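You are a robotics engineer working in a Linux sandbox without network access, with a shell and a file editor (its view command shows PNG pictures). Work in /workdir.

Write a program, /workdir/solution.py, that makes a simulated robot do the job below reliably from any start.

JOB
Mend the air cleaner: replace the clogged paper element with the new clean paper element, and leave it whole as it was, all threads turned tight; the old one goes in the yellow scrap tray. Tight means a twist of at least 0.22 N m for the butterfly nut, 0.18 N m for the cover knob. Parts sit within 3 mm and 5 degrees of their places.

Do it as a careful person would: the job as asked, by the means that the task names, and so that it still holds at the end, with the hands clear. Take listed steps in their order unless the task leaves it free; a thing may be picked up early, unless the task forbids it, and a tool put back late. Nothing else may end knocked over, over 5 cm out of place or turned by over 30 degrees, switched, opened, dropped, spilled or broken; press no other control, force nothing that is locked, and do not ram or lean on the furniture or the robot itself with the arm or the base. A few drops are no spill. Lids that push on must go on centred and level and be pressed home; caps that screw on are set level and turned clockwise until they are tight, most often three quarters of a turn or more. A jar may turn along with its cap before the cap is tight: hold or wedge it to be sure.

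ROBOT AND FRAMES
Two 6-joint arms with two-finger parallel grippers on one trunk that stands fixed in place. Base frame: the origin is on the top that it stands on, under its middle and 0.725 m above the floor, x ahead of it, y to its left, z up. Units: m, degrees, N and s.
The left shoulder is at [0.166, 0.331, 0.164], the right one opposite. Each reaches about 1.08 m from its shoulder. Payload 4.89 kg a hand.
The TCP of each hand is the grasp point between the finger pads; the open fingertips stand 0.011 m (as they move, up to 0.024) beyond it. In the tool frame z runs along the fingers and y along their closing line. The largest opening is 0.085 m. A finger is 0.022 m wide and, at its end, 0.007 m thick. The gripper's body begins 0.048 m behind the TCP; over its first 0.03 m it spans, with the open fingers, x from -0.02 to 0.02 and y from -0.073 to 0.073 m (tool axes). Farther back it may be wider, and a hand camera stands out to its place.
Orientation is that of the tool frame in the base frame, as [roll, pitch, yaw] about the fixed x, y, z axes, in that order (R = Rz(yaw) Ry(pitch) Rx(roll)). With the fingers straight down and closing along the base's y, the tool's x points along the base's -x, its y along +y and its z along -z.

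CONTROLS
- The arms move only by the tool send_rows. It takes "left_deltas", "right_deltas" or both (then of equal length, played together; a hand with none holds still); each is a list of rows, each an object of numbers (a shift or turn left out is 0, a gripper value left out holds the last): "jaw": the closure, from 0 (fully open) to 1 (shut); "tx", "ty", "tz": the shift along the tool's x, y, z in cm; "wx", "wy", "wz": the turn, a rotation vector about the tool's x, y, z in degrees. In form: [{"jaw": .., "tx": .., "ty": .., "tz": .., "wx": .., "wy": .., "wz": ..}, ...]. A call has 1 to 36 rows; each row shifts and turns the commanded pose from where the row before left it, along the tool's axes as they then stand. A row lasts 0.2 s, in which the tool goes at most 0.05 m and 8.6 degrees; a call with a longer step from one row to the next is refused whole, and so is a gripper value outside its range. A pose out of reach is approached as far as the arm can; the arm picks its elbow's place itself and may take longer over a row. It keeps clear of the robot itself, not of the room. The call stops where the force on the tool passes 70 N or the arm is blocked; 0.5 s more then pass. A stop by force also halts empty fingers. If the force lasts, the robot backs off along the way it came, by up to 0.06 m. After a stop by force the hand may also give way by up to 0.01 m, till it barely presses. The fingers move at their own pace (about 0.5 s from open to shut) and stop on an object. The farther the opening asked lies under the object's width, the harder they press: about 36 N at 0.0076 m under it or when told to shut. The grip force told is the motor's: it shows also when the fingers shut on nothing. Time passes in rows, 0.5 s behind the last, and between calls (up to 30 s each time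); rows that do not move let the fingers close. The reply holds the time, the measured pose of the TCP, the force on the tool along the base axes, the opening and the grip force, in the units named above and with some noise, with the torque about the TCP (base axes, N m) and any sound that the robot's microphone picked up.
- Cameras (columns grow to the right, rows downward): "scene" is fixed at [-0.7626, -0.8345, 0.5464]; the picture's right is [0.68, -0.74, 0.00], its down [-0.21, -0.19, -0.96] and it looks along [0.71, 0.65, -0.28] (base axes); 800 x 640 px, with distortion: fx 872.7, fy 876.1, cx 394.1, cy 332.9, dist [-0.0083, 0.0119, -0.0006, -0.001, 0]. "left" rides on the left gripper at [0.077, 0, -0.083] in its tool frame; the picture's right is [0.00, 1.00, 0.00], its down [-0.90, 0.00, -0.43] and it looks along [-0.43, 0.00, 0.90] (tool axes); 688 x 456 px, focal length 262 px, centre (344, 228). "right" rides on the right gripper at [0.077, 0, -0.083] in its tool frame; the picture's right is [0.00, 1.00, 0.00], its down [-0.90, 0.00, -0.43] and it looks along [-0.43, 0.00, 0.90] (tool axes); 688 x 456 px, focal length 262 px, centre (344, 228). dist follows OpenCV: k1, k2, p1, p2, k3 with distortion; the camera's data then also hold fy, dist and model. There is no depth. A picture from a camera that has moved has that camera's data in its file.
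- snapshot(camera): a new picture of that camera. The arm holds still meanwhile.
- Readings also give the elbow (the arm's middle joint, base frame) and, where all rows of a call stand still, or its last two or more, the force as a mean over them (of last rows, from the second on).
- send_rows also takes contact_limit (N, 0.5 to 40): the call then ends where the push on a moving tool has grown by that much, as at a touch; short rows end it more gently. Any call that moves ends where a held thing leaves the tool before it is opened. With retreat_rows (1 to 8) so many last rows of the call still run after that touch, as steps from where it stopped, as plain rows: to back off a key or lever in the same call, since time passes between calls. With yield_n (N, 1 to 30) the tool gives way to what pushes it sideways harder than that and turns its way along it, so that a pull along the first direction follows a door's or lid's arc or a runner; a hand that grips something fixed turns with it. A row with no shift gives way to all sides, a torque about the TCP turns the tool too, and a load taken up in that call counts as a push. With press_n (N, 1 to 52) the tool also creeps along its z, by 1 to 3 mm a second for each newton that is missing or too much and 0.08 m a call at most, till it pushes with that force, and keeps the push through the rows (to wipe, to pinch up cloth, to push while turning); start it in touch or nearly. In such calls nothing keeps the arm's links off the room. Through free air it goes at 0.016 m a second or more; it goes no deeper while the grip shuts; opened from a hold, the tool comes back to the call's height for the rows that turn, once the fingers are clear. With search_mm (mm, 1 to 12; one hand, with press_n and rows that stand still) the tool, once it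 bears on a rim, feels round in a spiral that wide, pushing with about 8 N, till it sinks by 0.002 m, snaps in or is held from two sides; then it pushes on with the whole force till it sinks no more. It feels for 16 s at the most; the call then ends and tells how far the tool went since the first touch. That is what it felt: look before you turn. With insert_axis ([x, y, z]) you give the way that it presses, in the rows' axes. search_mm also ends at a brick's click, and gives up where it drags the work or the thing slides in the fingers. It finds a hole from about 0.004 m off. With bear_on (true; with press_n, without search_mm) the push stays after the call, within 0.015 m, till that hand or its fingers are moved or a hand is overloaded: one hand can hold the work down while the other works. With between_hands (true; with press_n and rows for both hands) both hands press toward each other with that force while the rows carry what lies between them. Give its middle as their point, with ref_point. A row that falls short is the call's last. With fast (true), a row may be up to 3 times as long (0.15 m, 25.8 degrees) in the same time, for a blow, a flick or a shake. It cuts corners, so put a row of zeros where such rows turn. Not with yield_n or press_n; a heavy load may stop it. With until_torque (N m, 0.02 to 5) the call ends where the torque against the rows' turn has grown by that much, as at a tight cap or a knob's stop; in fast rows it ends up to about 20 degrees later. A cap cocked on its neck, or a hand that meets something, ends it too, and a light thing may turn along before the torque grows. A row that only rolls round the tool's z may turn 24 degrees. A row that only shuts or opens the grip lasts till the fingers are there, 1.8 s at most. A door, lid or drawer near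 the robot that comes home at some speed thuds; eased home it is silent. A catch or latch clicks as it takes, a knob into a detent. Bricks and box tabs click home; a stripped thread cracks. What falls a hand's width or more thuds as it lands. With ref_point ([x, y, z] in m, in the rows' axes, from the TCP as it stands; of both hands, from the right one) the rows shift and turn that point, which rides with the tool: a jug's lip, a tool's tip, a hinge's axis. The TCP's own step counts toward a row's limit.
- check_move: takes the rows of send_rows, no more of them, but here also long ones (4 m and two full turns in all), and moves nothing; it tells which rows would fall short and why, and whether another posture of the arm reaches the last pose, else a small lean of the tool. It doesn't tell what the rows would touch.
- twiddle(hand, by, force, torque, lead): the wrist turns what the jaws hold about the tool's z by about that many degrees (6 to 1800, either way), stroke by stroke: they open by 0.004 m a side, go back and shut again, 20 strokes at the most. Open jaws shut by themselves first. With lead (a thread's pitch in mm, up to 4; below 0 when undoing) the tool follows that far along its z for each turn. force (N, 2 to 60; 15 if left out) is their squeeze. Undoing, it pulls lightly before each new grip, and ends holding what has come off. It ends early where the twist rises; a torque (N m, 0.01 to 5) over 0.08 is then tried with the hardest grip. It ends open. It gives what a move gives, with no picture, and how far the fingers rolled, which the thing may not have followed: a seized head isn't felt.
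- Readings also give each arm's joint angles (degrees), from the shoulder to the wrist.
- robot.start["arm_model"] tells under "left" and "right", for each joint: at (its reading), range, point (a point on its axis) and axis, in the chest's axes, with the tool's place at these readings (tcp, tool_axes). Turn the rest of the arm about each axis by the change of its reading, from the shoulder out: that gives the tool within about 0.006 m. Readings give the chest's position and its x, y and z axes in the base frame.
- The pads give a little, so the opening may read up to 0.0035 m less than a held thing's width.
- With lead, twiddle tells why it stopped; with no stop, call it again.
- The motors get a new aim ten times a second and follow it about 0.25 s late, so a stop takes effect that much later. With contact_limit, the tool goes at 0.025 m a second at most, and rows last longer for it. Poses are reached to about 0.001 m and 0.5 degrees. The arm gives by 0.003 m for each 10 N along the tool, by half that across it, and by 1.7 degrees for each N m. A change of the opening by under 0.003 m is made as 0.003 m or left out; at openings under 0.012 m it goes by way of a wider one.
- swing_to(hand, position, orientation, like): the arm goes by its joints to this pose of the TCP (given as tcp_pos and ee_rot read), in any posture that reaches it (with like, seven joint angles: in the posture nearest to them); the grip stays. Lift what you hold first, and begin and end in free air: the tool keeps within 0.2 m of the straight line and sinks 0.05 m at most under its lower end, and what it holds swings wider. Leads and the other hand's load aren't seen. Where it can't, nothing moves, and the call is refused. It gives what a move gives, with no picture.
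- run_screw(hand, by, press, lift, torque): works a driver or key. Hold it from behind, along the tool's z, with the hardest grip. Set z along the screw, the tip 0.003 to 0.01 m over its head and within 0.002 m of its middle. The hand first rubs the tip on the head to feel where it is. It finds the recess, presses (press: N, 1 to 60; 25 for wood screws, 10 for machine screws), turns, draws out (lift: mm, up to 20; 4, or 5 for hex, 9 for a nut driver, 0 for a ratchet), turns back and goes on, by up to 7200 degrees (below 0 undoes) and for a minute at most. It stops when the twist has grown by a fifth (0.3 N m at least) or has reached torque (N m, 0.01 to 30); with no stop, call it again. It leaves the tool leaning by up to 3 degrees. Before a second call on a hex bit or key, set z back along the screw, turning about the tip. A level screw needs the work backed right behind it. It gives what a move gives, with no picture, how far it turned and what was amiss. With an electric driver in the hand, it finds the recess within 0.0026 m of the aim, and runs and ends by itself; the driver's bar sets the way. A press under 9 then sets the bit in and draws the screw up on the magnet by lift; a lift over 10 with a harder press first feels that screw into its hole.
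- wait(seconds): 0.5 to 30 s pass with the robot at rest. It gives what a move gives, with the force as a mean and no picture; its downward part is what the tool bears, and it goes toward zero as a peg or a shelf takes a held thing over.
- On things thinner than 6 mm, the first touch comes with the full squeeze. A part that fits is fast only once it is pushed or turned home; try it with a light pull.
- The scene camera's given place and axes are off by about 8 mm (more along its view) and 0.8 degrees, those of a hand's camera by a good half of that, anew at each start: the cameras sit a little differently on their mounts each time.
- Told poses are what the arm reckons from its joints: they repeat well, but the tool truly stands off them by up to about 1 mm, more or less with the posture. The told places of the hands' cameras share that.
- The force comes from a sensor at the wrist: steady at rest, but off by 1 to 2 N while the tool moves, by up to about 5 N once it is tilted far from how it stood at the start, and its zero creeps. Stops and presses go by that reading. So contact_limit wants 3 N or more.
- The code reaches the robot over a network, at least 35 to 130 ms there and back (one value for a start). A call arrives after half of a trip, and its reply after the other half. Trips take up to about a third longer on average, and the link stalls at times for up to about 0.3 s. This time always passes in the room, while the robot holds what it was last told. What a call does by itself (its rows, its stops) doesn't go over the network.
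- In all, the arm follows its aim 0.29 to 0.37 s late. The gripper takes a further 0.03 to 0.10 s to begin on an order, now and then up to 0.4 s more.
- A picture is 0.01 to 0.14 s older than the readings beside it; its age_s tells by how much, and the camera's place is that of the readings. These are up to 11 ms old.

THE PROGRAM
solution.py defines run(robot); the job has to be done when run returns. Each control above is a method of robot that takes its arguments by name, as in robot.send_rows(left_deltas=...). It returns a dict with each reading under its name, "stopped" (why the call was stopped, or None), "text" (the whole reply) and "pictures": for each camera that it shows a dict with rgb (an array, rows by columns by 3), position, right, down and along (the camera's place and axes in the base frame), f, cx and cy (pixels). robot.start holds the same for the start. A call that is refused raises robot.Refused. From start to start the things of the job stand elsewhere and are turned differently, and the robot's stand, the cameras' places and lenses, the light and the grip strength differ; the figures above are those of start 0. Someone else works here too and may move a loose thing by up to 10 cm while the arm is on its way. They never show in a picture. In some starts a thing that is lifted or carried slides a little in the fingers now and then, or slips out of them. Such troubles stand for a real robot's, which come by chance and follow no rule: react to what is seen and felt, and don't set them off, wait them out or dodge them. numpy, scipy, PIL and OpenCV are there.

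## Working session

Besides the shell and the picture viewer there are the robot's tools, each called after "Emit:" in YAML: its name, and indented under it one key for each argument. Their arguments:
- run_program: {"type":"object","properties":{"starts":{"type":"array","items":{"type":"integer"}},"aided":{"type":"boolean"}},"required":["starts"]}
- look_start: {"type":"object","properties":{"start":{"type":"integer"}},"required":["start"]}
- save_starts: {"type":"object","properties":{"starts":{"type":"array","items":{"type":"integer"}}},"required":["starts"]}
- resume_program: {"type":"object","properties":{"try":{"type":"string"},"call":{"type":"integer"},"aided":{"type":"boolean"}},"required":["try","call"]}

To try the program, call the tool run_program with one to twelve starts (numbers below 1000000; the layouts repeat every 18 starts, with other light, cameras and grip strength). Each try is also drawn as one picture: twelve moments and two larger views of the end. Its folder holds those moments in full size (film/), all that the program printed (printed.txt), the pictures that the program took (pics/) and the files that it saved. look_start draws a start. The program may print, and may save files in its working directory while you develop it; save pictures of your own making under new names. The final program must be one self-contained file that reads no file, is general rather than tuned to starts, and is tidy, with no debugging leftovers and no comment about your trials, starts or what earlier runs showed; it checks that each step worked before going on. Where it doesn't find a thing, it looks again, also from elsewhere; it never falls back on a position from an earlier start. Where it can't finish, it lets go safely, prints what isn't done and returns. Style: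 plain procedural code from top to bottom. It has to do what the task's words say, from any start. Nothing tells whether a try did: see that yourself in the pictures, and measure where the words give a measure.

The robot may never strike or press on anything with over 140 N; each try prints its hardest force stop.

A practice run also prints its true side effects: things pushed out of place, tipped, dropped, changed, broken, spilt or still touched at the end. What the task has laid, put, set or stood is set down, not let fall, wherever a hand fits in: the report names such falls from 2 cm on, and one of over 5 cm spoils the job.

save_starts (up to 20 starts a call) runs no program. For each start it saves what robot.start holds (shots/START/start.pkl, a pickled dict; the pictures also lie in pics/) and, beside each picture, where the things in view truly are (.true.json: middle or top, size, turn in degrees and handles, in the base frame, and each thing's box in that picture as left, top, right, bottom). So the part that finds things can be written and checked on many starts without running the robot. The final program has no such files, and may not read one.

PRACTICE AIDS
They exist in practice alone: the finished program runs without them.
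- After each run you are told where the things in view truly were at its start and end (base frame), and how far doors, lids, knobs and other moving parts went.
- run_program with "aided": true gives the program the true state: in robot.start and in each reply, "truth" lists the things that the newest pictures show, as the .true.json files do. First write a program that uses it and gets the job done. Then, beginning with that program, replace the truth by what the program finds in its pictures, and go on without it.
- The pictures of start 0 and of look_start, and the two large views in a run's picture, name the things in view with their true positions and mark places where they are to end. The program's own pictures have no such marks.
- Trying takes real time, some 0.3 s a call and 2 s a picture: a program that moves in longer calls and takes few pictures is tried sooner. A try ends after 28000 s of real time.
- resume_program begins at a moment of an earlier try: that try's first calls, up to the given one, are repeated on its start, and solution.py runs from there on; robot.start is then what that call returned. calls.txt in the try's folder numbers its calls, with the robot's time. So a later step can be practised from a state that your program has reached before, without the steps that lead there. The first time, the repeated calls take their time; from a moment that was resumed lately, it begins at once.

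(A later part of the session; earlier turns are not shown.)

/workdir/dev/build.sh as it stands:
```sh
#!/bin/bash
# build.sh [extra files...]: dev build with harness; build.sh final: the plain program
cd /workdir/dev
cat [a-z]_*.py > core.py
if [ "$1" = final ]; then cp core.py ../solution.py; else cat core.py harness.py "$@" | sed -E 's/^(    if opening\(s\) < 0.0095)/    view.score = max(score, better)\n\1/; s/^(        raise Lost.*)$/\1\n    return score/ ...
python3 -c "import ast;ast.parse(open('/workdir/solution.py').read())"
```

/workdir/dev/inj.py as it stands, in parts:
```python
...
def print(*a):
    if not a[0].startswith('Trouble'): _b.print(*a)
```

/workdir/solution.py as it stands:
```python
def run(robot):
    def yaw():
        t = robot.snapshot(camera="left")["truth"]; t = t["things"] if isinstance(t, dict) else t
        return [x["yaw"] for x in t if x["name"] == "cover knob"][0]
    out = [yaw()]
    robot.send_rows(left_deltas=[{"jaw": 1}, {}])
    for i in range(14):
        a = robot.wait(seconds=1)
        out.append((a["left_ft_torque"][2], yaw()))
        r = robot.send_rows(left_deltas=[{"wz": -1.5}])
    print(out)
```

Emit:
resume_program:
  try: "038_start82"
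  call: 625
  aided: true

```text
start 82: the program ran to its end; ended at 1136 s after 44 calls; force stops 0; side effects: air knob is still touched; picture: runs/040_start82/film.png
truly, at the start (base frame, m): clean paper element middle [0.142, -0.022, 0.026], turned 52.0 degrees; cleaner cover middle [0.07, 0.12, 0.081], turned -90.0 degrees; cover knob middle [0.07, 0.12, 0.146], turned -90.0 degrees; air scrap top [0.22, -0.27, 0.004], turned -90.0 degrees; air cleaner leaflet middle [0.45, 0.226, 0.133], turned -82.0 degrees
truly, at the end (base frame, m): cleaner cover middle [0.069, 0.12, 0.081], turned -90.0 degrees; cover knob middle [0.07, 0.12, 0.146], turned -155.0 degrees; air cleaner leaflet middle [0.45, 0.226, 0.133], turned -82.0 degrees; yellow scrap tray middle [0.22, -0.27, 0.015], turned -90.0 degrees
[-176.0, (-0.1, -176.0), (-0.23, -175.0), (-0.1, -174.0), (-0.18, -172.0), (-0.15, -171.0), (-0.07, -169.0), (-0.07, -168.0), (-0.08, -166.0), (-0.04, -165.0), (0.02, -163.0), (-0.01, -161.0), (-0.06, -159.0), (-0.02, -158.0), (0.0, -156.0)]
```

Emit:
resume_program:
  try: "034_start62"
  call: 627
  aided: true

```text
start 62: the program ran to its end; ended at 1167 s after 44 calls; force stops 0; side effects: air knob is still touched; picture: runs/041_start62/film.png
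truly, at the start (base frame, m): clean paper element middle [0.237, -0.055, 0.026], turned -171.0 degrees; cleaner cover middle [0.07, 0.12, 0.081], turned -90.0 degrees; cover knob middle [0.07, 0.12, 0.146], turned -90.0 degrees; air cleaner leaflet middle [0.412, 0.274, 0.133], turned -94.0 degrees
truly, at the end (base frame, m): cleaner cover middle [0.07, 0.121, 0.081], turned -90.0 degrees; cover knob middle [0.07, 0.12, 0.146], turned -157.0 degrees; clogged paper element middle [0.221, -0.27, 0.03], turned -55.0 degrees; air scrap top [0.22, -0.27, 0.004], turned -90.0 degrees; air cleaner leaflet middle [0.412, 0.274, 0.133], turned -94.0 degrees; yellow scrap tray middle [0.22, -0.27, 0.015], turned -90.0 degrees
[-178.0, (-0.19, -178.0), (-0.03, -177.0), (-0.23, -176.0), (-0.14, -174.0), (-0.19, -173.0), (-0.14, -172.0), (-0.18, -170.0), (-0.12, -168.0), (-0.08, -167.0), (-0.04, -165.0), (-0.08, -164.0), (-0.05, -162.0), (-0.09, -160.0), (0.02, -158.0)]
```

Emit:
resume_program:
  try: "039_start103"
  call: 626
  aided: true

```text
start 103: the program ran to its end; ended at 1168 s after 44 calls; force stops 0; side effects: air knob is still touched; picture: runs/042_start103/film.png
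truly, at the start (base frame, m): clean paper element middle [0.122, 0.213, 0.026], turned 164.0 degrees; cleaner cover middle [0.02, 0.17, 0.081], turned -90.0 degrees; cover knob middle [0.02, 0.17, 0.146], turned -90.0 degrees; air cleaner leaflet middle [0.399, 0.225, 0.133], turned -103.0 degrees
truly, at the end (base frame, m): cleaner cover middle [0.02, 0.171, 0.081], turned -90.0 degrees; cover knob middle [0.02, 0.17, 0.146], turned -7.0 degrees; clogged paper element middle [0.171, -0.219, 0.03], turned -51.0 degrees; air scrap top [0.17, -0.22, 0.004], turned -90.0 degrees; air cleaner leaflet middle [0.399, 0.225, 0.133], turned -103.0 degrees; yellow scrap tray middle [0.17, -0.22, 0.015], turned -90.0 degrees
[-27.0, (0.13, -27.0), (0.01, -26.0), (-0.2, -25.0), (-0.05, -24.0), (-0.01, -22.0), (0.03, -21.0), (-0.16, -19.0), (-0.19, -18.0), (0.1, -16.0), (0.01, -15.0), (-0.08, -13.0), (-0.06, -11.0), (0.09, -10.0), (-0.07, -8.0)]
```

```bash
cd /workdir/dev; cp ../solution.py x3.py; ./build.sh final
```

```text
(no output)
```

```bash
cd /workdir/dev; cat > x4.py <<'E'
def run(robot):
    def yaw():
        t = robot.snapshot(camera="left")["truth"]; t = t["things"] if isinstance(t, dict) else t
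        return [x["yaw"] for x in t if x["name"] == name][0]
    name = "cover knob" if robot.start["left_tcp_pos"][2] > 0.15 else "butterfly nut"
    out = [yaw()]; k = 1 if "knob" in name else 1.25
    robot.send_rows(left_deltas=[{"jaw": 1}, {}])
    for tq in (.3, .36, .45, .45, .54, .54, .65, .8, 1.0):
        a = robot.wait(seconds=1)
        r = robot.send_rows(left_deltas=[{"wz": 3}] * 8, until_torque=tq * k)
        out.append(f"{tq*k:.2f}: T0 {a['left_ft_torque'][2]} hand {(a['left_ee_rot'][2] - r['left_ee_rot'][2] + 20) % 360 - 20:.0f} -> {yaw():.0f} T {r['left_ft_torque'][2]}" + (" CRACK" if "crack" in r["text"] else ""))
    print(*out, sep=" | ")
E
cp x4.py ../solution.py
```

```text
(no output)
```

Emit:
resume_program:
  try: "038_start82"
  call: 625
  aided: true

```text
start 82: the program ran to its end; ended at 1128 s after 29 calls; force stops 0; side effects: air knob is still touched; picture: runs/043_start82/film.png
truly, at the start (base frame, m): clean paper element middle [0.142, -0.022, 0.026], turned 52.0 degrees; cleaner cover middle [0.07, 0.12, 0.081], turned -90.0 degrees; cover knob middle [0.07, 0.12, 0.146], turned -90.0 degrees; air scrap top [0.22, -0.27, 0.004], turned -90.0 degrees; air cleaner leaflet middle [0.45, 0.226, 0.133], turned -82.0 degrees
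truly, at the end (base frame, m): cleaner cover middle [0.069, 0.12, 0.081], turned -90.0 degrees; cover knob middle [0.07, 0.12, 0.146], turned 155.0 degrees; clogged paper element middle [0.221, -0.27, 0.03], turned -55.0 degrees; air scrap top [0.22, -0.27, 0.004], turned -90.0 degrees; air cleaner leaflet middle [0.45, 0.226, 0.133], turned -82.0 degrees; yellow scrap tray middle [0.22, -0.27, 0.015], turned -90.0 degrees
-176.0 | 0.30: T0 -0.21 hand 4 -> 180 T -0.34 | 0.36: T0 -0.09 hand 2 -> 178 T -0.38 | 0.45: T0 -0.11 hand 5 -> 174 T -0.4 | 0.45: T0 -0.25 hand 3 -> 172 T -0.44 | 0.54: T0 -0.17 hand 6 -> 167 T -0.34 | 0.54: T0 -0.18 hand 3 -> 165 T -0.35 | 0.65: T0 0.18 hand 8 -> 159 T -0.21 | 0.80: T0 -0.19 hand 24 -> 156 T 0.16 | 1.00: T0 0.08 hand 23 -> 155 T 0.49
```

Emit:
resume_program:
  try: "039_start103"
  call: 626
  aided: true

```text
start 103: the program ran to its end; ended at 1160 s after 29 calls; force stops 0; side effects: air knob is still touched; picture: runs/044_start103/film.png
truly, at the start (base frame, m): clean paper element middle [0.122, 0.213, 0.026], turned 164.0 degrees; cleaner cover middle [0.02, 0.17, 0.081], turned -90.0 degrees; cover knob middle [0.02, 0.17, 0.146], turned -90.0 degrees; air cleaner leaflet middle [0.399, 0.225, 0.133], turned -103.0 degrees
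truly, at the end (base frame, m): cleaner cover middle [0.02, 0.171, 0.081], turned -90.0 degrees; cover knob middle [0.02, 0.17, 0.146], turned -54.0 degrees; clogged paper element middle [0.171, -0.219, 0.03], turned -51.0 degrees; air scrap top [0.17, -0.22, 0.004], turned -90.0 degrees; air cleaner leaflet middle [0.399, 0.225, 0.133], turned -103.0 degrees; yellow scrap tray middle [0.17, -0.22, 0.015], turned -90.0 degrees
-27.0 | 0.30: T0 0.13 hand 1 -> -28 T -0.32 | 0.36: T0 0.02 hand 2 -> -29 T -0.35 | 0.45: T0 -0.13 hand 4 -> -33 T -0.39 | 0.45: T0 -0.23 hand 3 -> -35 T -0.43 | 0.54: T0 -0.13 hand 5 -> -39 T -0.25 | 0.54: T0 0.07 hand 9 -> -47 T -0.25 | 0.65: T0 -0.21 hand 2 -> -49 T -0.31 | 0.80: T0 -0.28 hand 23 -> -54 T 0.12 | 1.00: T0 -0.29 hand 23 -> -54 T 0.38
```

Emit:
resume_program:
  try: "034_start57"
  call: 560
  aided: true

```text
start 57: the program ran to its end; ended at 953 s after 29 calls; force stops 1, the hardest at 70 N; side effects: air wing is still touched; picture: runs/045_start57/film.png
truly, at the start (base frame, m): clean paper element middle [0.274, -0.058, 0.026], turned -104.0 degrees; cleaner cover middle [0.02, 0.12, 0.081], turned -90.0 degrees; cover knob middle [0.02, 0.12, 0.146], turned -90.0 degrees; air cleaner leaflet middle [0.358, 0.28, 0.133], turned -101.0 degrees
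truly, at the end (base frame, m): foam sleeve middle [0.021, 0.121, 0.053], turned -86.0 degrees; element lid middle [0.02, 0.12, 0.084], turned -113.0 degrees; rubber seal middle [0.02, 0.12, 0.095], turned -128.0 degrees; cleaner cover middle [0.359, -0.18, 0.055], turned -71.0 degrees; butterfly nut middle [0.02, 0.12, 0.108], turned -150.0 degrees; cover knob middle [0.14, 0.12, 0.01], turned -151.0 degrees; clogged paper element middle [0.17, -0.271, 0.03], turned -48.0 degrees; air scrap top [0.17, -0.27, 0.004], turned -90.0 degrees; air cleaner leaflet middle [0.358, 0.28, 0.133], turned -101.0 degrees; yellow scrap tray middle [0.17, -0.27, 0.015], turned -90.0 degrees
-71.0 | 0.38: T0 0.12 hand 16 -> -87 T 0.04 | 0.45: T0 0.05 hand 4 -> -91 T 0.08 | 0.56: T0 0.13 hand 3 -> -92 T 0.19 | 0.56: T0 0.2 hand 3 -> -95 T 0.26 | 0.68: T0 0.33 hand 15 -> -109 T 0.28 | 0.68: T0 0.16 hand 3 -> -112 T 0.27 | 0.81: T0 0.35 hand 3 -> -114 T 0.29 | 1.00: T0 0.34 hand 10 -> -123 T 0.49 | 1.25: T0 0.41 hand 24 -> -150 T 0.19
```

```bash
cd /workdir/dev; ./build.sh final
```

```text
(no output)
```

```bash
cd /workdir/dev && ls && cat f_job.py
```

```text
a_head.py
b_motion.py
build.sh
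c_vision.py
core.py
crops.py
d_survey.py
dims.py
e1.py
e2.py
e3.py
e4.py
e5.py
e6.py
e7.py
e8.py
e9.py
e_handling.py
ed.py
eps.py
ev.sh
ev2.sh
f_job.py
geo.py
harness.py
inj.py
lib0.py
lint.py
m0.npy
mkstate.py
mont.py
off.py
ov.py
p.sh
rep.py
sealz.py
seg.sh
sh2.sh
short.sh
state.py
stats.py
t1.py
t10.py
t11.py
t12.py
t13.py
t14.py
t15.py
t16.py
t17.py
t18.py
t19.py
t2.py
t3.py
t4.py
t5.py
t6.py
t7.py
t8.py
t9.py
tq.py
x1.py
x2.py
x3.py
x4.py
z_run.py
# ---------------------------------------------------------------- parts on the stud

def sits_at(s, name):
    """Look at the stud from above and note where a part sits on it; gives its height over its seat."""
    height = max(0.195, s.places[name][2, 3] + height_of(name) + 0.035)
    travel(s, np.r_[s.stud + height * UP, easy_heading(s, s.stud), 0])
    view = look(s)
    note_moves(s, view, name)
    score, place = spot_on_stud(s, view, name)
    if score < 0.75 * convincing(name):
        raise Trouble(f"the {name} does not show on the stud")
    s.places[name] = place
    return place[2, 3] - PARTS[name].seat


def stroke_end(s, side):
    """The hand's heading at the anticlockwise (1) or clockwise (-1) end of a half turn."""
    return easy_heading(s, s.stud) - 10 + 90 * side


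def unscrew(s, name):
    """Undo the knob or the nut by half turns, till a light pull lifts it."""
    turns = 0
    while turns < 12:
        slack = upward_force(s)
        close_on(s, name)
        turns += (stroke_end(s, 1) - s.pose[3]) / 360
        if not spin(s, stroke_end(s, 1) - s.pose[3]):
            release(s)
            break
        low = raised(s.pose, PITCH / 2)
        move(s, raised(low, 3.5 * MM))
        if slack - upward_force(s) < 3:
            s.turns.setdefault(name, turns)
            return
        move(s, low)
        release(s)
        spin(s, -180)
    raise Trouble(f"the {name} does not come undone")


def take_from_stud(s, name):
    """Grip a part where it sits on the stud, and undo it if it has a thread."""
    part = PARTS[name]
    jaws(s, wide_for(s, name))
    over = sits_at(s, name)
    heading = stroke_end(s, -1) if name == "knob" else easy_heading(s, s.stud)
    if name == "nut":
        heading = nearest(bearing(s.places[name][:3, 0]) + WING_LAG, stroke_end(s, 0), 180)
    s.places[name][:3, 3] = s.stud + (part.seat + (over if over > 3 * MM else 0)) * UP
    pose = grip_pose(name, s.places[name][:3, 3], heading)
    travel(s, raised(pose, max(STUD_TOP + 0.02 - pose[2], 0.035)))
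    if not move(s, pose, contact_limit=6):
        raise Trouble(f"the fingers met something on their way to the {name}")
    if name in TIGHT:
        unscrew(s, name)
    else:
        close_on(s, name, WIDE_OPEN if name == "seal" else part.bite)


def wiggle_down(s, by):
    """Go down a little while circling and twisting to and fro."""
    circle = [[np.cos(i * np.pi / 4) * 1.5 * MM, np.sin(i * np.pi / 4) * 1.5 * MM, -by * i / 8, 7 * (-1) ** i, 0]
              for i in range(8)]
    return move(s, *(s.pose + circle), raised(s.pose, -by))


def push_seal_down(s):
    """The seal drags on the stud and catches on its step, so it is wiggled down the last stretch."""
    move(s, raised(s.pose, -0.014), contact_limit=8)
    jaws(s, 0)
    move(s, raised(s.pose, STUD_STEP + 2 * MM - load(s)[2, 3]), contact_limit=30)
    for _ in range(20):
        if load(s)[2, 3] < PARTS["seal"].seat + 3 * MM:
            move(s, raised(s.pose, -5 * MM), contact_limit=9)
            return
        if not wiggle_down(s, 2.5 * MM) or s.reply["left_ft_force"][2] > 25:
            break
    raise Trouble("the seal does not go down the stud")


def lower_onto_stud(s):
    """Bring the load down the stud to its seat or, if it has a thread, to the start of that."""
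    name = s.holding
    heading = stroke_end(s, 1) if name in TIGHT else easy_heading(s, s.stud)
    goal = PARTS[name].seat + s.turns.get(name, 0) * PITCH
    travel(s, standing_pose(s, s.stud + (STUD_TOP + LIFT) * UP, heading))
    check_hold(s)
    move(s, standing_pose(s, s.stud + (STUD_TOP + 0.008) * UP, heading))
    s.touching = True
    if name == "seal":
        return push_seal_down(s)
    for _ in range(12):
        to_go = load(s)[2, 3] - goal
        if to_go < 2 * MM:
            return
        rubs = name == "foam" and to_go < 0.035
        if stopped_by(s, "force on the tool") and not rubs:
            send(s, [{}] * 3, s.pose, press_n=8, search_mm=3, insert_axis=(-s.aim[2, :3]).tolist())
        else:
            move(s, raised(s.pose, -to_go - 3 * MM), contact_limit=16 if rubs else 7)
    raise Trouble(f"the {name} does not go down the stud")


def screw_down(s):
    """Run the knob or nut down by half turns till it bears; then pull it up twice, to double the twist asked."""
    name, to_go, stops, twist = s.holding, s.turns[s.holding], 0, 0.14
    move(s, raised(s.pose, -2 * MM))
    for _ in range(30):
        before, pace = s.pose[3], 3 if stops else 5 if to_go < 1.7 else 12
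        stroke_done = spin(s, stroke_end(s, -1) - before, pace, until_torque=twist)
        stops += stopped_by(s, "torque")
        to_go -= (before - s.pose[3]) / 360
        release(s)
        if stops and to_go > 1.5:
            raise Trouble(f"the {name} binds before it is down")
        if stops == 3:
            return
        if stroke_done:
            wings = nearest(bearing(s.places[name][:3, 0]) - WING_LAG, stroke_end(s, 0.4), 180)
            spin(s, (wings if name == "nut" else stroke_end(s, 1)) - s.pose[3])
        move(s, grip_pose(name, s.stud + (PARTS[name].seat + max(to_go, 0) * PITCH) * UP, s.pose[3]))
        unloaded = s.reply["left_ft_torque"][2]
        close_on(s, name)
        if stops:
            twist = max(2 * TIGHT[name] - (s.reply["left_ft_torque"][2] - unloaded), 0.1)
    release(s)
    raise Trouble(f"the {name} does not get tight")


# ---------------------------------------------------------------- the job

def get_hold(s, name):
    """Have a part in the fingers and lift it clear, wherever it is now."""
    for _ in range(7):
        if s.holding:
            return lift(s)
        if on_stud(s, s.places[name]) and tilt_of(s.places[name]) < ASKEW:
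            take_from_stud(s, name)
        elif len(s.tried) < 2 and plain_grips(s, name):
            pick_up(s, name)
        elif len(s.tried) < 4 and pinches(s, name):
            rescue(s, name)
        elif neighbours := tall_neighbours(s, name):
            s.tried = []
            attempt(s, take_off, neighbours[0])
        else:
            shove(s, name)
    raise Trouble(f"the {name} could not be stood up")


def take_off(s, name):
    get_hold(s, name)
    park(s)


def throw_out(s, name):
    """Stand a part in the scrap tray, unless that has been done and it is seen to be there."""
    middle = middle_of(name, s.places[name])
    if s.scrapped and in_tray(s, middle, 0.025):
        return find(s, look_at(s, middle, 0.22, 0, 20), name)
    s.scrapped = False
    get_hold(s, name)
    hover(s, [s.tray[:3, 3]])
    if not (tray_in_place(s, look(s)) and tray_in_place(s, set_down(s, s.tray[:3, 3]))):
        raise Trouble("the scrap tray is not where it was")
    s.scrapped = True


def put_on(s, name):
    if s.holding or on_stud(s, s.places[name]):
        take_off(s, name)
    get_hold(s, name)
    lower_onto_stud(s)
    (screw_down if name in TIGHT else release)(s)
    rise(s, max(STUD_TOP + 0.02, s.pose[2] + 0.035))
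    if abs(sits_at(s, name)) > 4 * MM:
        raise Trouble(f"the {name} is not on its seat")


def recover(s, name):
    """After a mishap, see whether the part is still held, and else where it is."""
    if s.holding:
        with suppress(Trouble):
            check_hold(s)
    if not s.holding:
        if s.touching:
            jaws(s, wide_for(s, name))
        s.touching = False
        search(s, name)
    if name == "old element":
        search_tray(s)


def attempt(s, step, name):
    losses = 0
    for number in range(TRIES):
        try:
            if number:
                recover(s, name)
            return step(s, name)
        except (Trouble, s.robot.Refused) as trouble:
            print(f"Trouble: {trouble}")
            losses += isinstance(trouble, Lost)
            if losses == 2:
                break
    raise Trouble(f"gave up on the {name}")
```

```bash
cd /workdir/dev && cat a_head.py b_motion.py && cat build.sh && cat tq.py
```

```text
"""Replace the paper element of the air cleaner.

The left arm does the work and the right one is turned out of its way. The left hand's camera
is first calibrated on the cover; each part is then found by fitting its edges to a picture.

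A hand pose is [x, y, z, heading, lean]: heading is the direction of the camera's side of the
hand, lean tips the fingers toward that side. Parts are placed by 4 x 4 frames that have their
origin in the middle of the foot and z along the bore. Units: m, degrees, N.
"""
from contextlib import suppress
from functools import cache
from itertools import product
from types import SimpleNamespace

import cv2
import numpy as np
from scipy.spatial.transform import Rotation

MM = 0.001
UP = np.array([0.0, 0.0, 1.0])
WIDE_OPEN = 0.085
STUD_TOP = 0.145
STUD_STEP = 0.11  # below this the stud is thicker
HOVER = 0.06  # from this far above its grip the hand looks at a part
LIFT = 0.028  # a load is carried this far above the bench or the stud
PLAY = 0.014  # in a tight place the fingers open this much wider than a part
SHOVE = 0.06  # a part that can't be gripped is pushed this far
SQUEEZE = -0.009  # the least clearance that is worth a gentle try, as the hand's shape is drawn too large
LEANS = (-35, 65)  # the hand can lean this far with its fingertips on the bench
ASKEW = 12  # from this tilt on, a part no longer counts as standing
TRIES = 12
BENCH = np.array([[-0.12, -0.5], [0.58, 0.4]])  # the corners of the top between and before the arms

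# tubes: the part's body in mm, as (outer radius, inner radius, from z, to z)
# rims: its plain edges in mm, as (radius, z)
# seat: the height of its foot when fitted
# width, bite: what the jaws read on it, and how far under that they are asked to close
# grip, lean: the TCP's height over its foot, and the hand's lean that keeps the palm off the stud
# tilts, pinch: how it can lie after a fall, and where along its bore it is taken then
ELEMENT = SimpleNamespace(
    colour="orange", tubes=[(35, 18, 0, 4), (28, 18, 4, 48), (29, 18, 48, 52)],
    rims=[(29, 52), (18.1, 52), (35, 2), (18.1, 0)],
    seat=0.026, width=0.057, bite=0.005, grip=0.047, lean=35, tilts=(97, 180), pinch=0.045)
PARTS = {
    "knob": SimpleNamespace(
        colour="black", tubes=[(9, 0, 0, 6), (15.5, 0, 6, 17), (13, 0, 17, 19)],
        rims=[(15.5, 16.5), (15.5, 6), (8.5, 0), (3, 0)],
        seat=0.136, width=0.032, bite=WIDE_OPEN, grip=0.0275, lean=0, tilts=(43, 90, 180), pinch=0.0115),
    "cover": SimpleNamespace(
        colour="red", tubes=[(45, 0, 0, 95), (20, 0, 95, 110)],
        rims=[(45, 0), (45, 95), (20, 110)],
        seat=0.026, width=0.0395, bite=WIDE_OPEN, grip=0.1195, lean=0, tilts=(90, 149, 180), pinch=0.11),
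    "nut": SimpleNamespace(
        colour="steel", tubes=[(8.3, 4.2, 0, 9.5)],
        rims=[(8.3, 9.5), (4.2, 9.5), (8.3, 0), (4.2, 0)],
        seat=0.100, width=0.016, bite=WIDE_OPEN, grip=0.026, lean=0, tilts=(90, 132), pinch=0.012),
    "seal": SimpleNamespace(
        colour="blue", tubes=[(10.9, 4.3, 0, 9)],
        rims=[(10.9, 0), (10.9, 9), (4.3, 9), (4.3, 0)],
        seat=0.091, width=0.021, bite=0.004, grip=0.0255, lean=0, tilts=(90,), pinch=0.0045),
    "lid": SimpleNamespace(
        colour="brass", tubes=[(33, 4.5, 0, 3), (14, 4.5, 3, 13)],
        rims=[(33, 3), (14, 13), (4.5, 13), (4.5, 0)],
        seat=0.078, width=0.028, bite=WIDE_OPEN, grip=0.0285, lean=0, tilts=(180,), pinch=0.0015),
    "foam": SimpleNamespace(
        colour="green", tubes=[(35.5, 29.7, 0, 46)],
        rims=[(35.5, 46), (29.7, 45), (35.5, 0), (29.7, 0)],
        seat=0.030, width=0.07, bite=0.005, grip=0.039, lean=35, tilts=(90,), pinch=0.023),
    "old element": ELEMENT,
    "new element": ELEMENT,
}
# The outline of a wing of the butterfly nut in mm: (radius, z).
WING = np.array([(8.3, 9.5), (13, 17), (18, 17), (19, 9.8), (14.5, 3.6), (8.3, 1.6)])
WING_HALF = 1.75
WING_LAG = 24  # with the jaws on the hub, the wings bear on the fingers at this angle
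PITCH = 0.0008
TIGHT = {"nut": 0.22, "knob": 0.18}

# Hue (middle and half width, degrees) and least saturation.
COLOURS = {"red": (357, 14, 0.5), "orange": (14, 13, 0.5), "brass": (44, 14, 0.35), "yellow": (45, 13, 0.6),
           "green": (108, 35, 0.35), "blue": (221, 14, 0.58), "slate": (218, 22, 0.35)}
TRAY = np.array([0.15, 0.12, 0.03])
LEAFLET = SimpleNamespace(width=0.42, depth=0.193, height=0.265, slope=np.tan(np.radians(29.5)))


class Trouble(Exception):
    """A step did not work."""


class Lost(Trouble):
    """A part was not found anywhere."""


# ---------------------------------------------------------------- geometry

def frame(point, axes=np.eye(3)):
    result = np.eye(4)
    result[:3, :3], result[:3, 3] = axes, point
    return result


def turned(order, *angles):
    return Rotation.from_euler(order, [angles], degrees=True).as_matrix()[0]


def hand_frame(pose):
    return frame(pose[:3], turned("ZXY", pose[3], 180, pose[4]))


def carried(place, points):
    return np.asarray(points) @ place[:3, :3].T + place[:3, 3]


def bearing(vector):
    return np.degrees(np.arctan2(vector[1], vector[0]))


def nearest(angle, to, period=360):
    """The angle's equivalent that lies closest to another."""
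    return to + (angle - to + period / 2) % period - period / 2


def raised(pose, by):
    return np.asarray(pose) + [0, 0, by, 0, 0]


def height_of(name):
    return PARTS[name].tubes[-1][3] * MM


def radius_of(name):
    return (WING[:, 0].max() if name == "nut" else max(tube[0] for tube in PARTS[name].tubes)) * MM


def is_small(name):
    return radius_of(name) < 0.02


def is_tall(name):
    return height_of(name) > 0.04


def middle_of(name, place):
    return carried(place, [0, 0, height_of(name) / 2])


def tilt_of(place):
    return np.degrees(np.arccos(np.clip(place[2, 2], -1, 1)))


def resting(name, axes, point):
    """The place of a part with these axes that rests on a level top, with its middle over a point of it."""
    cosine, sine = axes[2, 2], np.hypot(*axes[:2, 2])
    lowest = min(z * cosine - outer * sine for outer, _, *ends in PARTS[name].tubes for z in ends) * MM
    return frame(point - axes[:, 2] * [1, 1, 0] * height_of(name) / 2 - lowest * UP, axes)


def underside(name, place):
    """The height of a part's lowest point."""
    return place[2, 3] - resting(name, place[:3, :3], np.zeros(3))[2, 3]


def best_of(options):
    """Of pairs (merit, thing), the one with the highest merit."""
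    return max(options, key=lambda option: option[0], default=(0.0, None))


def ranked(options):
    """Of pairs (merit, thing), the things in the order of their merit."""
    return [thing for _, thing in sorted(options, key=lambda option: -option[0])]


def fingertip(width):
    """How far the fingertips stand beyond the TCP at this opening."""
    return np.sqrt(0.058 ** 2 - (width / 2 - 0.006) ** 2) - 0.034


def between(start, end, step, turn):
    """Poses from just after start to end, at most a step and a turn apart."""
    change = np.asarray(end) - start
    count = int(np.ceil(max(np.linalg.norm(change[:3]) / step, np.linalg.norm(change[3:]) / turn, 1)))
    return [start + change * (i + 1) / count for i in range(count)]


# ---------------------------------------------------------------- moving

def tool(s, hand="left"):
    return frame(s.reply[hand + "_tcp_pos"], turned("xyz", *s.reply[hand + "_ee_rot"]))


def opening(s):
    return s.reply["left_opening"]


def stopped_by(s, words):
    return words in (s.reply["stopped"] or "")


def rows_through(start, poses):
    rows = []
    for pose in poses:
        end = hand_frame(pose)
        change = np.linalg.inv(start) @ end
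        values = np.r_[change[:3, 3] * 100, Rotation.from_matrix(change[:3, :3]).as_rotvec(degrees=True)]
        rows.append(dict(zip(("tx", "ty", "tz", "wx", "wy", "wz"), values.tolist())))
        start = end
    return rows


def adopt_measured_pose(s):
    """Start anew from the readings, after a call that left the commanded pose unknown."""
    s.aim = tool(s)
    s.doubt = np.diag([1.5 * MM] * 3 + [np.radians(0.5)] * 3) ** 2
    joints = s.reply["left_joint angles"]
    heading = nearest(bearing(s.aim[:3, 1]) + 90, 180 - joints[0] + joints[6])
    s.pose = np.r_[s.aim[:3, 3], heading, bearing([-s.aim[2, 2], s.aim[2, 0]])]


def send(s, rows, end, **options):
    """Play rows that lead to the pose end; True if they ran out.

    Rows count from the commanded pose, which is not told, so a Kalman filter follows it.
    """
    s.reply = s.robot.send_rows(left_deltas=rows, **options)
    if s.reply["stopped"] or "press_n" in options or "out of reach" in s.reply["text"]:
        adopt_measured_pose(s)
        return False
    spread = np.eye(6)
    spread[:3, 3:] = np.cross(end[:3] - s.aim[:3, 3], np.eye(3))
    s.doubt = spread @ s.doubt @ spread.T + np.diag([0.03 * MM] * 3 + [np.radians(0.005)] * 3) ** 2
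    s.pose = np.array(end, float)
    for row in rows:
        shift = [row.get(key, 0) / 100 for key in ("tx", "ty", "tz")]
        twist = Rotation.from_rotvec([row.get(key, 0) for key in ("wx", "wy", "wz")], degrees=True)
        s.aim = s.aim @ frame(shift, twist.as_matrix())
    if not s.touching:
        seen = tool(s)
        miss = np.r_[seen[:3, 3] - s.aim[:3, 3], Rotation.from_matrix(seen[:3, :3] @ s.aim[:3, :3].T).as_rotvec()]
        gain = s.doubt @ np.linalg.inv(s.doubt + np.diag([0.6 * MM] * 3 + [np.radians(0.2)] * 3) ** 2)
        s.aim, s.doubt = nudged(s.aim, gain @ miss, s.aim[:3, 3]), s.doubt - gain @ s.doubt
    return True


def nudged(place, change, pivot):
    """A frame shifted by change[:3] and turned about the pivot by the rotation vector change[3:]."""
    axes = Rotation.from_rotvec(change[3:]).as_matrix()
    return frame(pivot + change[:3] - axes @ pivot, axes) @ place


def poses_along(s, waypoints, step, turn):
    poses = [s.pose]
    for waypoint in waypoints:
        if not np.allclose(waypoint, poses[-1]):
            poses += between(poses[-1], waypoint, step, turn)
    return poses[1:] or poses


def move(s, *waypoints, step=0.03, **options):
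    """Go through the waypoints in straight lines; True if nothing stopped the hand."""
    poses = poses_along(s, waypoints, step, 7)
    for first in range(0, len(poses), 35):
        batch = poses[first:first + 35]
        if not send(s, rows_through(s.aim, batch) + [{}], batch[-1], **options):
            if s.holding and stopped_by(s, "left the tool"):
                check_hold(s)
            return False
    return True


def spin(s, by, pace=22.5, **options):
    """Turn the upright hand about its own axis, anticlockwise as seen from above, by at most 36 paces."""
    by = np.clip(by, -36 * pace, 36 * pace)
    count = max(1, int(np.ceil(abs(by) / pace)))
    return send(s, [{"wz": float(-by / count)}] * count, s.pose + [0, 0, 0, by, 0], **options)


def jaws(s, width):
    s.reply = s.robot.send_rows(left_deltas=[{"jaw": float(np.clip(1 - width / WIDE_OPEN, 0, 1))}, {}])
    if s.reply["stopped"]:
        upward_force(s)
        adopt_measured_pose(s)


def upward_force(s):
    s.reply = s.robot.wait(seconds=0.5)
    return s.reply["left_ft_force"][2]


# ---------------------------------------------------------------- keeping clear

def box(middle, half, axes=np.eye(3), rounding=0.0):
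    return np.r_[middle, half, rounding, axes.ravel()]


def rod(start, end, radius):
    along = np.subtract(end, start)
    axes = turned("ZY", bearing(along), bearing([along[2], np.hypot(*along[:2])]))
    return box(np.add(start, end) / 2, [0, 0, np.linalg.norm(along) / 2], axes, radius)


def gaps(points, boxes):
    """Distance of each point from each box."""
    boxes = np.asarray(boxes)
    local = ((points - boxes[:, None, :3]) @ boxes[:, 7:].reshape(-1, 3, 3)).transpose(1, 0, 2)
    beyond = np.abs(local) - boxes[:, 3:6]
    return np.linalg.norm(np.maximum(beyond, 0), axis=2) + np.minimum(beyond.max(axis=2), 0) - boxes[:, 6]


def drum(place, radius, height):
    """Boxes that together fill a cylinder."""
    middle = carried(place, [0, 0, height / 2])
    return [box(middle, [0.95 * radius, 0.5 * radius, height / 2], place[:3, :3] @ turned("Z", angle))
            for angle in (0, 60, 120)]


def obstacles(s, *but):
    boxes = [one for name, group in s.fixtures.items() if name not in but for one in group]
    for name, place in s.places.items():
        if name not in but and name != s.holding:
            for outer, _, low, high in PARTS[name].tubes:
                boxes += drum(place @ frame(low * MM * UP), outer * MM, (high - low) * MM)
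            if name == "nut":
                wings = [radius_of(name), WING_HALF * MM, 7 * MM]
                boxes.append(box(carried(place, [0, 0, 10 * MM]), wings, place[:3, :3]))
    return np.array(boxes)


def arm_direction(s, wrist):
    """The bearing of the plane in which the left arm bends."""
    offset = wrist[:2] - s.shoulder[:2]
    return bearing(offset) + bearing([np.sqrt(max(offset @ offset - 0.134 ** 2, 0)), 0.134])


def easy_heading(s, point):
    """The heading at which the last joint is in the middle of its range."""
    return 180 + arm_direction(s, point)


def hand_balls(s, width):
    """Balls (x, y, z, radius) in the tool's frame that cover the hand with its camera and its load."""
    tip = fingertip(width)
    balls = [(0, 0, -0.075, 0.026), (0, 0, -0.11, 0.042), (0, 0, -0.17, 0.045), (0, 0, -0.245, 0.06),
             (0.085, 0, -0.1, 0.03), (-0.042, 0, -0.104, 0.028)]
    for side in (-1, 1):
        balls += [(0, side * (width / 2 + 0.003), tip - 0.008, 0.012),
                  (0, side * (width / 2 + 0.008), tip - 0.035, 0.017),
                  (0, side * 0.052, -0.055, 0.024), (0, side * 0.045, -0.085, 0.026)]
    if s.holding:
        balls += [(*point, 0) for point in carried(s.held, outline(s.holding)[0][::7])]
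    return np.array(balls)


def arm_balls(s, pose):
    """Balls that cover the arm at a pose, from the wrist to the middle of the upper arm; None if it is out of reach."""
    hand = hand_frame(pose)
    wrist = carried(hand, [0, 0, -0.242])
    direction = arm_direction(s, wrist)
    ahead, inward = turned("Z", direction)[:, :2].T
    link = np.cross(inward, hand[:3, 2])
    joint = wrist + 0.1 * link / np.linalg.norm(link) + 0.134 * inward
    span = np.linalg.norm(joint - s.shoulder)
    wrist_folded = np.linalg.norm(link) < 0.7 or abs(pose[3] - 180 - direction) > 150
    if wrist_folded or (wrist - s.shoulder) @ ahead < 0.18 or not 0.16 < span < 0.805 or joint[2] < 0.08:
        return None
    slope = np.arctan2(joint[2] - s.shoulder[2], (joint - s.shoulder) @ ahead)
    slope += np.arccos((0.425 ** 2 + span ** 2 - 0.392 ** 2) / (2 * 0.425 * span))
    elbow = s.shoulder + 0.425 * (np.cos(slope) * ahead + np.sin(slope) * UP)
    links = [(joint - 0.144 * inward, joint + 0.005 * inward, 4, 0.06), (joint, elbow, 10, 0.054),
             (elbow - 0.145 * inward, elbow, 3, 0.068),
             ((s.shoulder + elbow) / 2 - 0.138 * inward, elbow - 0.138 * inward, 5, 0.055)]
    return np.vstack([np.c_[np.linspace(start, end, count), np.full(count, radius)]
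                      for start, end, count, radius in links])


def clearance(s, poses, width, boxes):
    """The least gap that the hand and arm keep at these poses; negative if one is out of reach or in the bench."""
    hand, balls = hand_balls(s, width), []
    for pose in poses:
        balls += [np.c_[carried(hand_frame(pose), hand[:, :3]), hand[:, 3]], arm_balls(s, pose)]
        if balls[-1] is None:
            return -1.0
    balls = np.vstack(balls)
    return (gaps(balls[:, :3], boxes).min(axis=1) - balls[:, 3]).min() if balls[:, 2].min() > -0.006 else -1.0


def in_reach(s, way):
    rows = rows_through(s.aim, poses_along(s, way, 0.12, 25)[:36])
    return "every row is in reach" in s.robot.check_move(left_deltas=rows)["text"]


def ways_to(s, goal):
    """Many ways to a pose, of level and plumb legs; first the short ones that keep a load low and off other parts."""
    chance, ends, ways = np.random.default_rng(0), np.array([s.pose[2], goal[2]]), []
    for wildness in np.linspace(0, 1, 500):
        heights = ends + chance.exponential(0.06, 2) * (chance.random(2) < wildness)
        if chance.random() < (0.2 if s.holding else 1 - wildness / 2):
            heights[:] = heights.max()
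        shares = np.clip(chance.uniform(-0.2, 1.2, 3), 0, 1)[[0, 0, 0, 1, 2]] if wildness else 0.5
        detour = chance.normal(0, 0.08, 2) * (chance.random() < wildness)
        middle = s.pose + shares * (goal - s.pose) + np.r_[detour, 0, 0, 0]
        way = np.array([s.pose, s.pose, middle, middle, goal, goal])
        way[1:5, 2] = np.repeat(heights, 2)
        ways.append(way)
    corners = np.array(ways)[..., :3]
    points = np.linspace(corners[:, :-1], corners[:, 1:], 8)
    drop = (points[..., 2] - ends.min()) * bool(s.holding)
    for name, place in s.places.items():
        if name != s.holding and not on_stud(s, place):
            drop[np.linalg.norm(points[..., :2] - place[:2, 3], axis=-1) < radius_of(name) + 0.03] *= 2
    costs = (np.linalg.norm(np.diff(corners, axis=1), axis=2) * (0.04 + drop.mean(axis=0))).sum(axis=1)
    return [ways[i] for i in np.argsort(costs.round(4), kind="stable")]


def way_to(s, goal, above=0.0):
    """The first way to above a pose that is in reach and keeps clear of everything known, or else a narrow one."""
    boxes, end, narrow, refusals = obstacles(s), raised(goal, above), [], 0
    enough = min(0.02, clearance(s, [s.pose, end], opening(s), boxes) - 2 * MM)
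    ways = ways_to(s, end) if clearance(s, [end], opening(s), boxes) > SQUEEZE else []
    while ways:
        way, lack = list(ways.pop(0)), 0
        for leg in (2, 1, 3, 0, 4):
            if lack < 0.012:
                room = clearance(s, between(way[leg], way[leg + 1], 0.012, 8), opening(s), boxes)
                lack = max(lack, (min(enough, 0.005) if leg in (0, 4) else max(enough, 0.012)) - room)
        if lack == 0:
            if in_reach(s, way + [goal]):
                return way
            refusals += 1
            del ways[:3 ** refusals - 3]  # the next ones are much like it
        elif lack < 0.012:
            narrow.append((-lack, way))
    way = best_of(narrow)[1]
    return way if way and in_reach(s, way + [goal]) else None


def go_if_possible(s, goals, above):
    """Go above the first of these poses that there is a way to; False if there is none."""
    way = next(filter(None, (way_to(s, goal, above) for goal in goals)), None)
    if way and not move(s, *way):
        raise Trouble(f"the hand was stopped on its way: {s.reply['stopped']}")
    return way is not None


def travel(s, *goals, above=0.0):
    if not go_if_possible(s, goals[:10], above):
        raise Trouble("there is no clear way for the hand")


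def move_right_hand(s, poses):
    rows = rows_through(tool(s, "right"), poses) + [{}] * 2
    for first in range(0, len(rows), 36):
        s.reply = s.robot.send_rows(right_deltas=rows[first:first + 36])
        if s.reply["stopped"]:
            raise Trouble("the right arm could not be turned out of the way")


def stow_right_arm(s):
    """Fold the right arm up over its base, turn it away from the work and note the room it takes."""
    base = np.add(s.robot.start["arm_model"]["right"]["point"][0], s.reply["chest position"])
    hand = tool(s, "right")
    heading = bearing(hand[:3, 0])
    drawn_in = turned("Z", bearing(hand[:3, 3] - base)) @ [0.2, 0, 0.7 - base[2]]
    move_right_hand(s, between(np.r_[hand[:3, 3], heading, 0], np.r_[base + drawn_in, heading, 0], 0.03, 7))
    swings = np.linspace(0, -165 - s.reply["right_joint angles"][0], 34)
    move_right_hand(s, [np.r_[base + turned("Z", swing) @ drawn_in, heading + swing, 0] for swing in swings])
    side = turned("Z", s.reply["right_joint angles"][0])[:, 1]
    elbow = np.array(s.reply["right_elbow"])
    s.fixtures["right arm"] = [rod(*ends, 0.095) for ends in (
        (base * [1, 1, 0], base), (base, base + 0.14 * side), (base + 0.14 * side, elbow + 0.13 * side),
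        (elbow + 0.13 * side, elbow), (elbow, base + 0.8 * UP))]


#!/bin/bash
# build.sh [extra files...]: dev build with harness; build.sh final: the plain program
cd /workdir/dev
cat [a-z]_*.py > core.py
if [ "$1" = final ]; then cp core.py ../solution.py; else cat core.py harness.py "$@" | sed -E 's/^(    if opening\(s\) < 0.0095)/    view.score = max(score, better)\n\1/; s/^(        raise Lost.*)$/\1\n    return score/' > ../solution.py; fi
python3 -c "import ast;ast.parse(open('/workdir/solution.py').read())"
"""tq.py NNN: the torque stops of each screw_down: asked growth, degrees turned, reading after."""
import sys,glob,re
for f in sorted(glob.glob(f'/workdir/runs/{sys.argv[1]}_*/log.txt')):
    out=[]; y0=t0=0; tot=0
    for l in open(f):
        m=re.search(r' y=([-\d.]+) .*Tz=([-\d.]+)',l)
        if m:
            y,t=float(m[1]),float(m[2])
            if 'until_torque' in l:
                d=(y0-y+20)%360-20; tot+=d
                if 'STOP' in l: out.append(f"{t0+float(re.search(r'until_torque.: (?:np.float64.)?([0-9.]+)',l)[1]):.2f}@{d:.0f}"[1:])
            y0,t0=y,t
        if 'screw_down' in l: out.append(f'={tot/360:.1f} |'); tot=0
    print(f.split('/')[3][9:],*out)
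```

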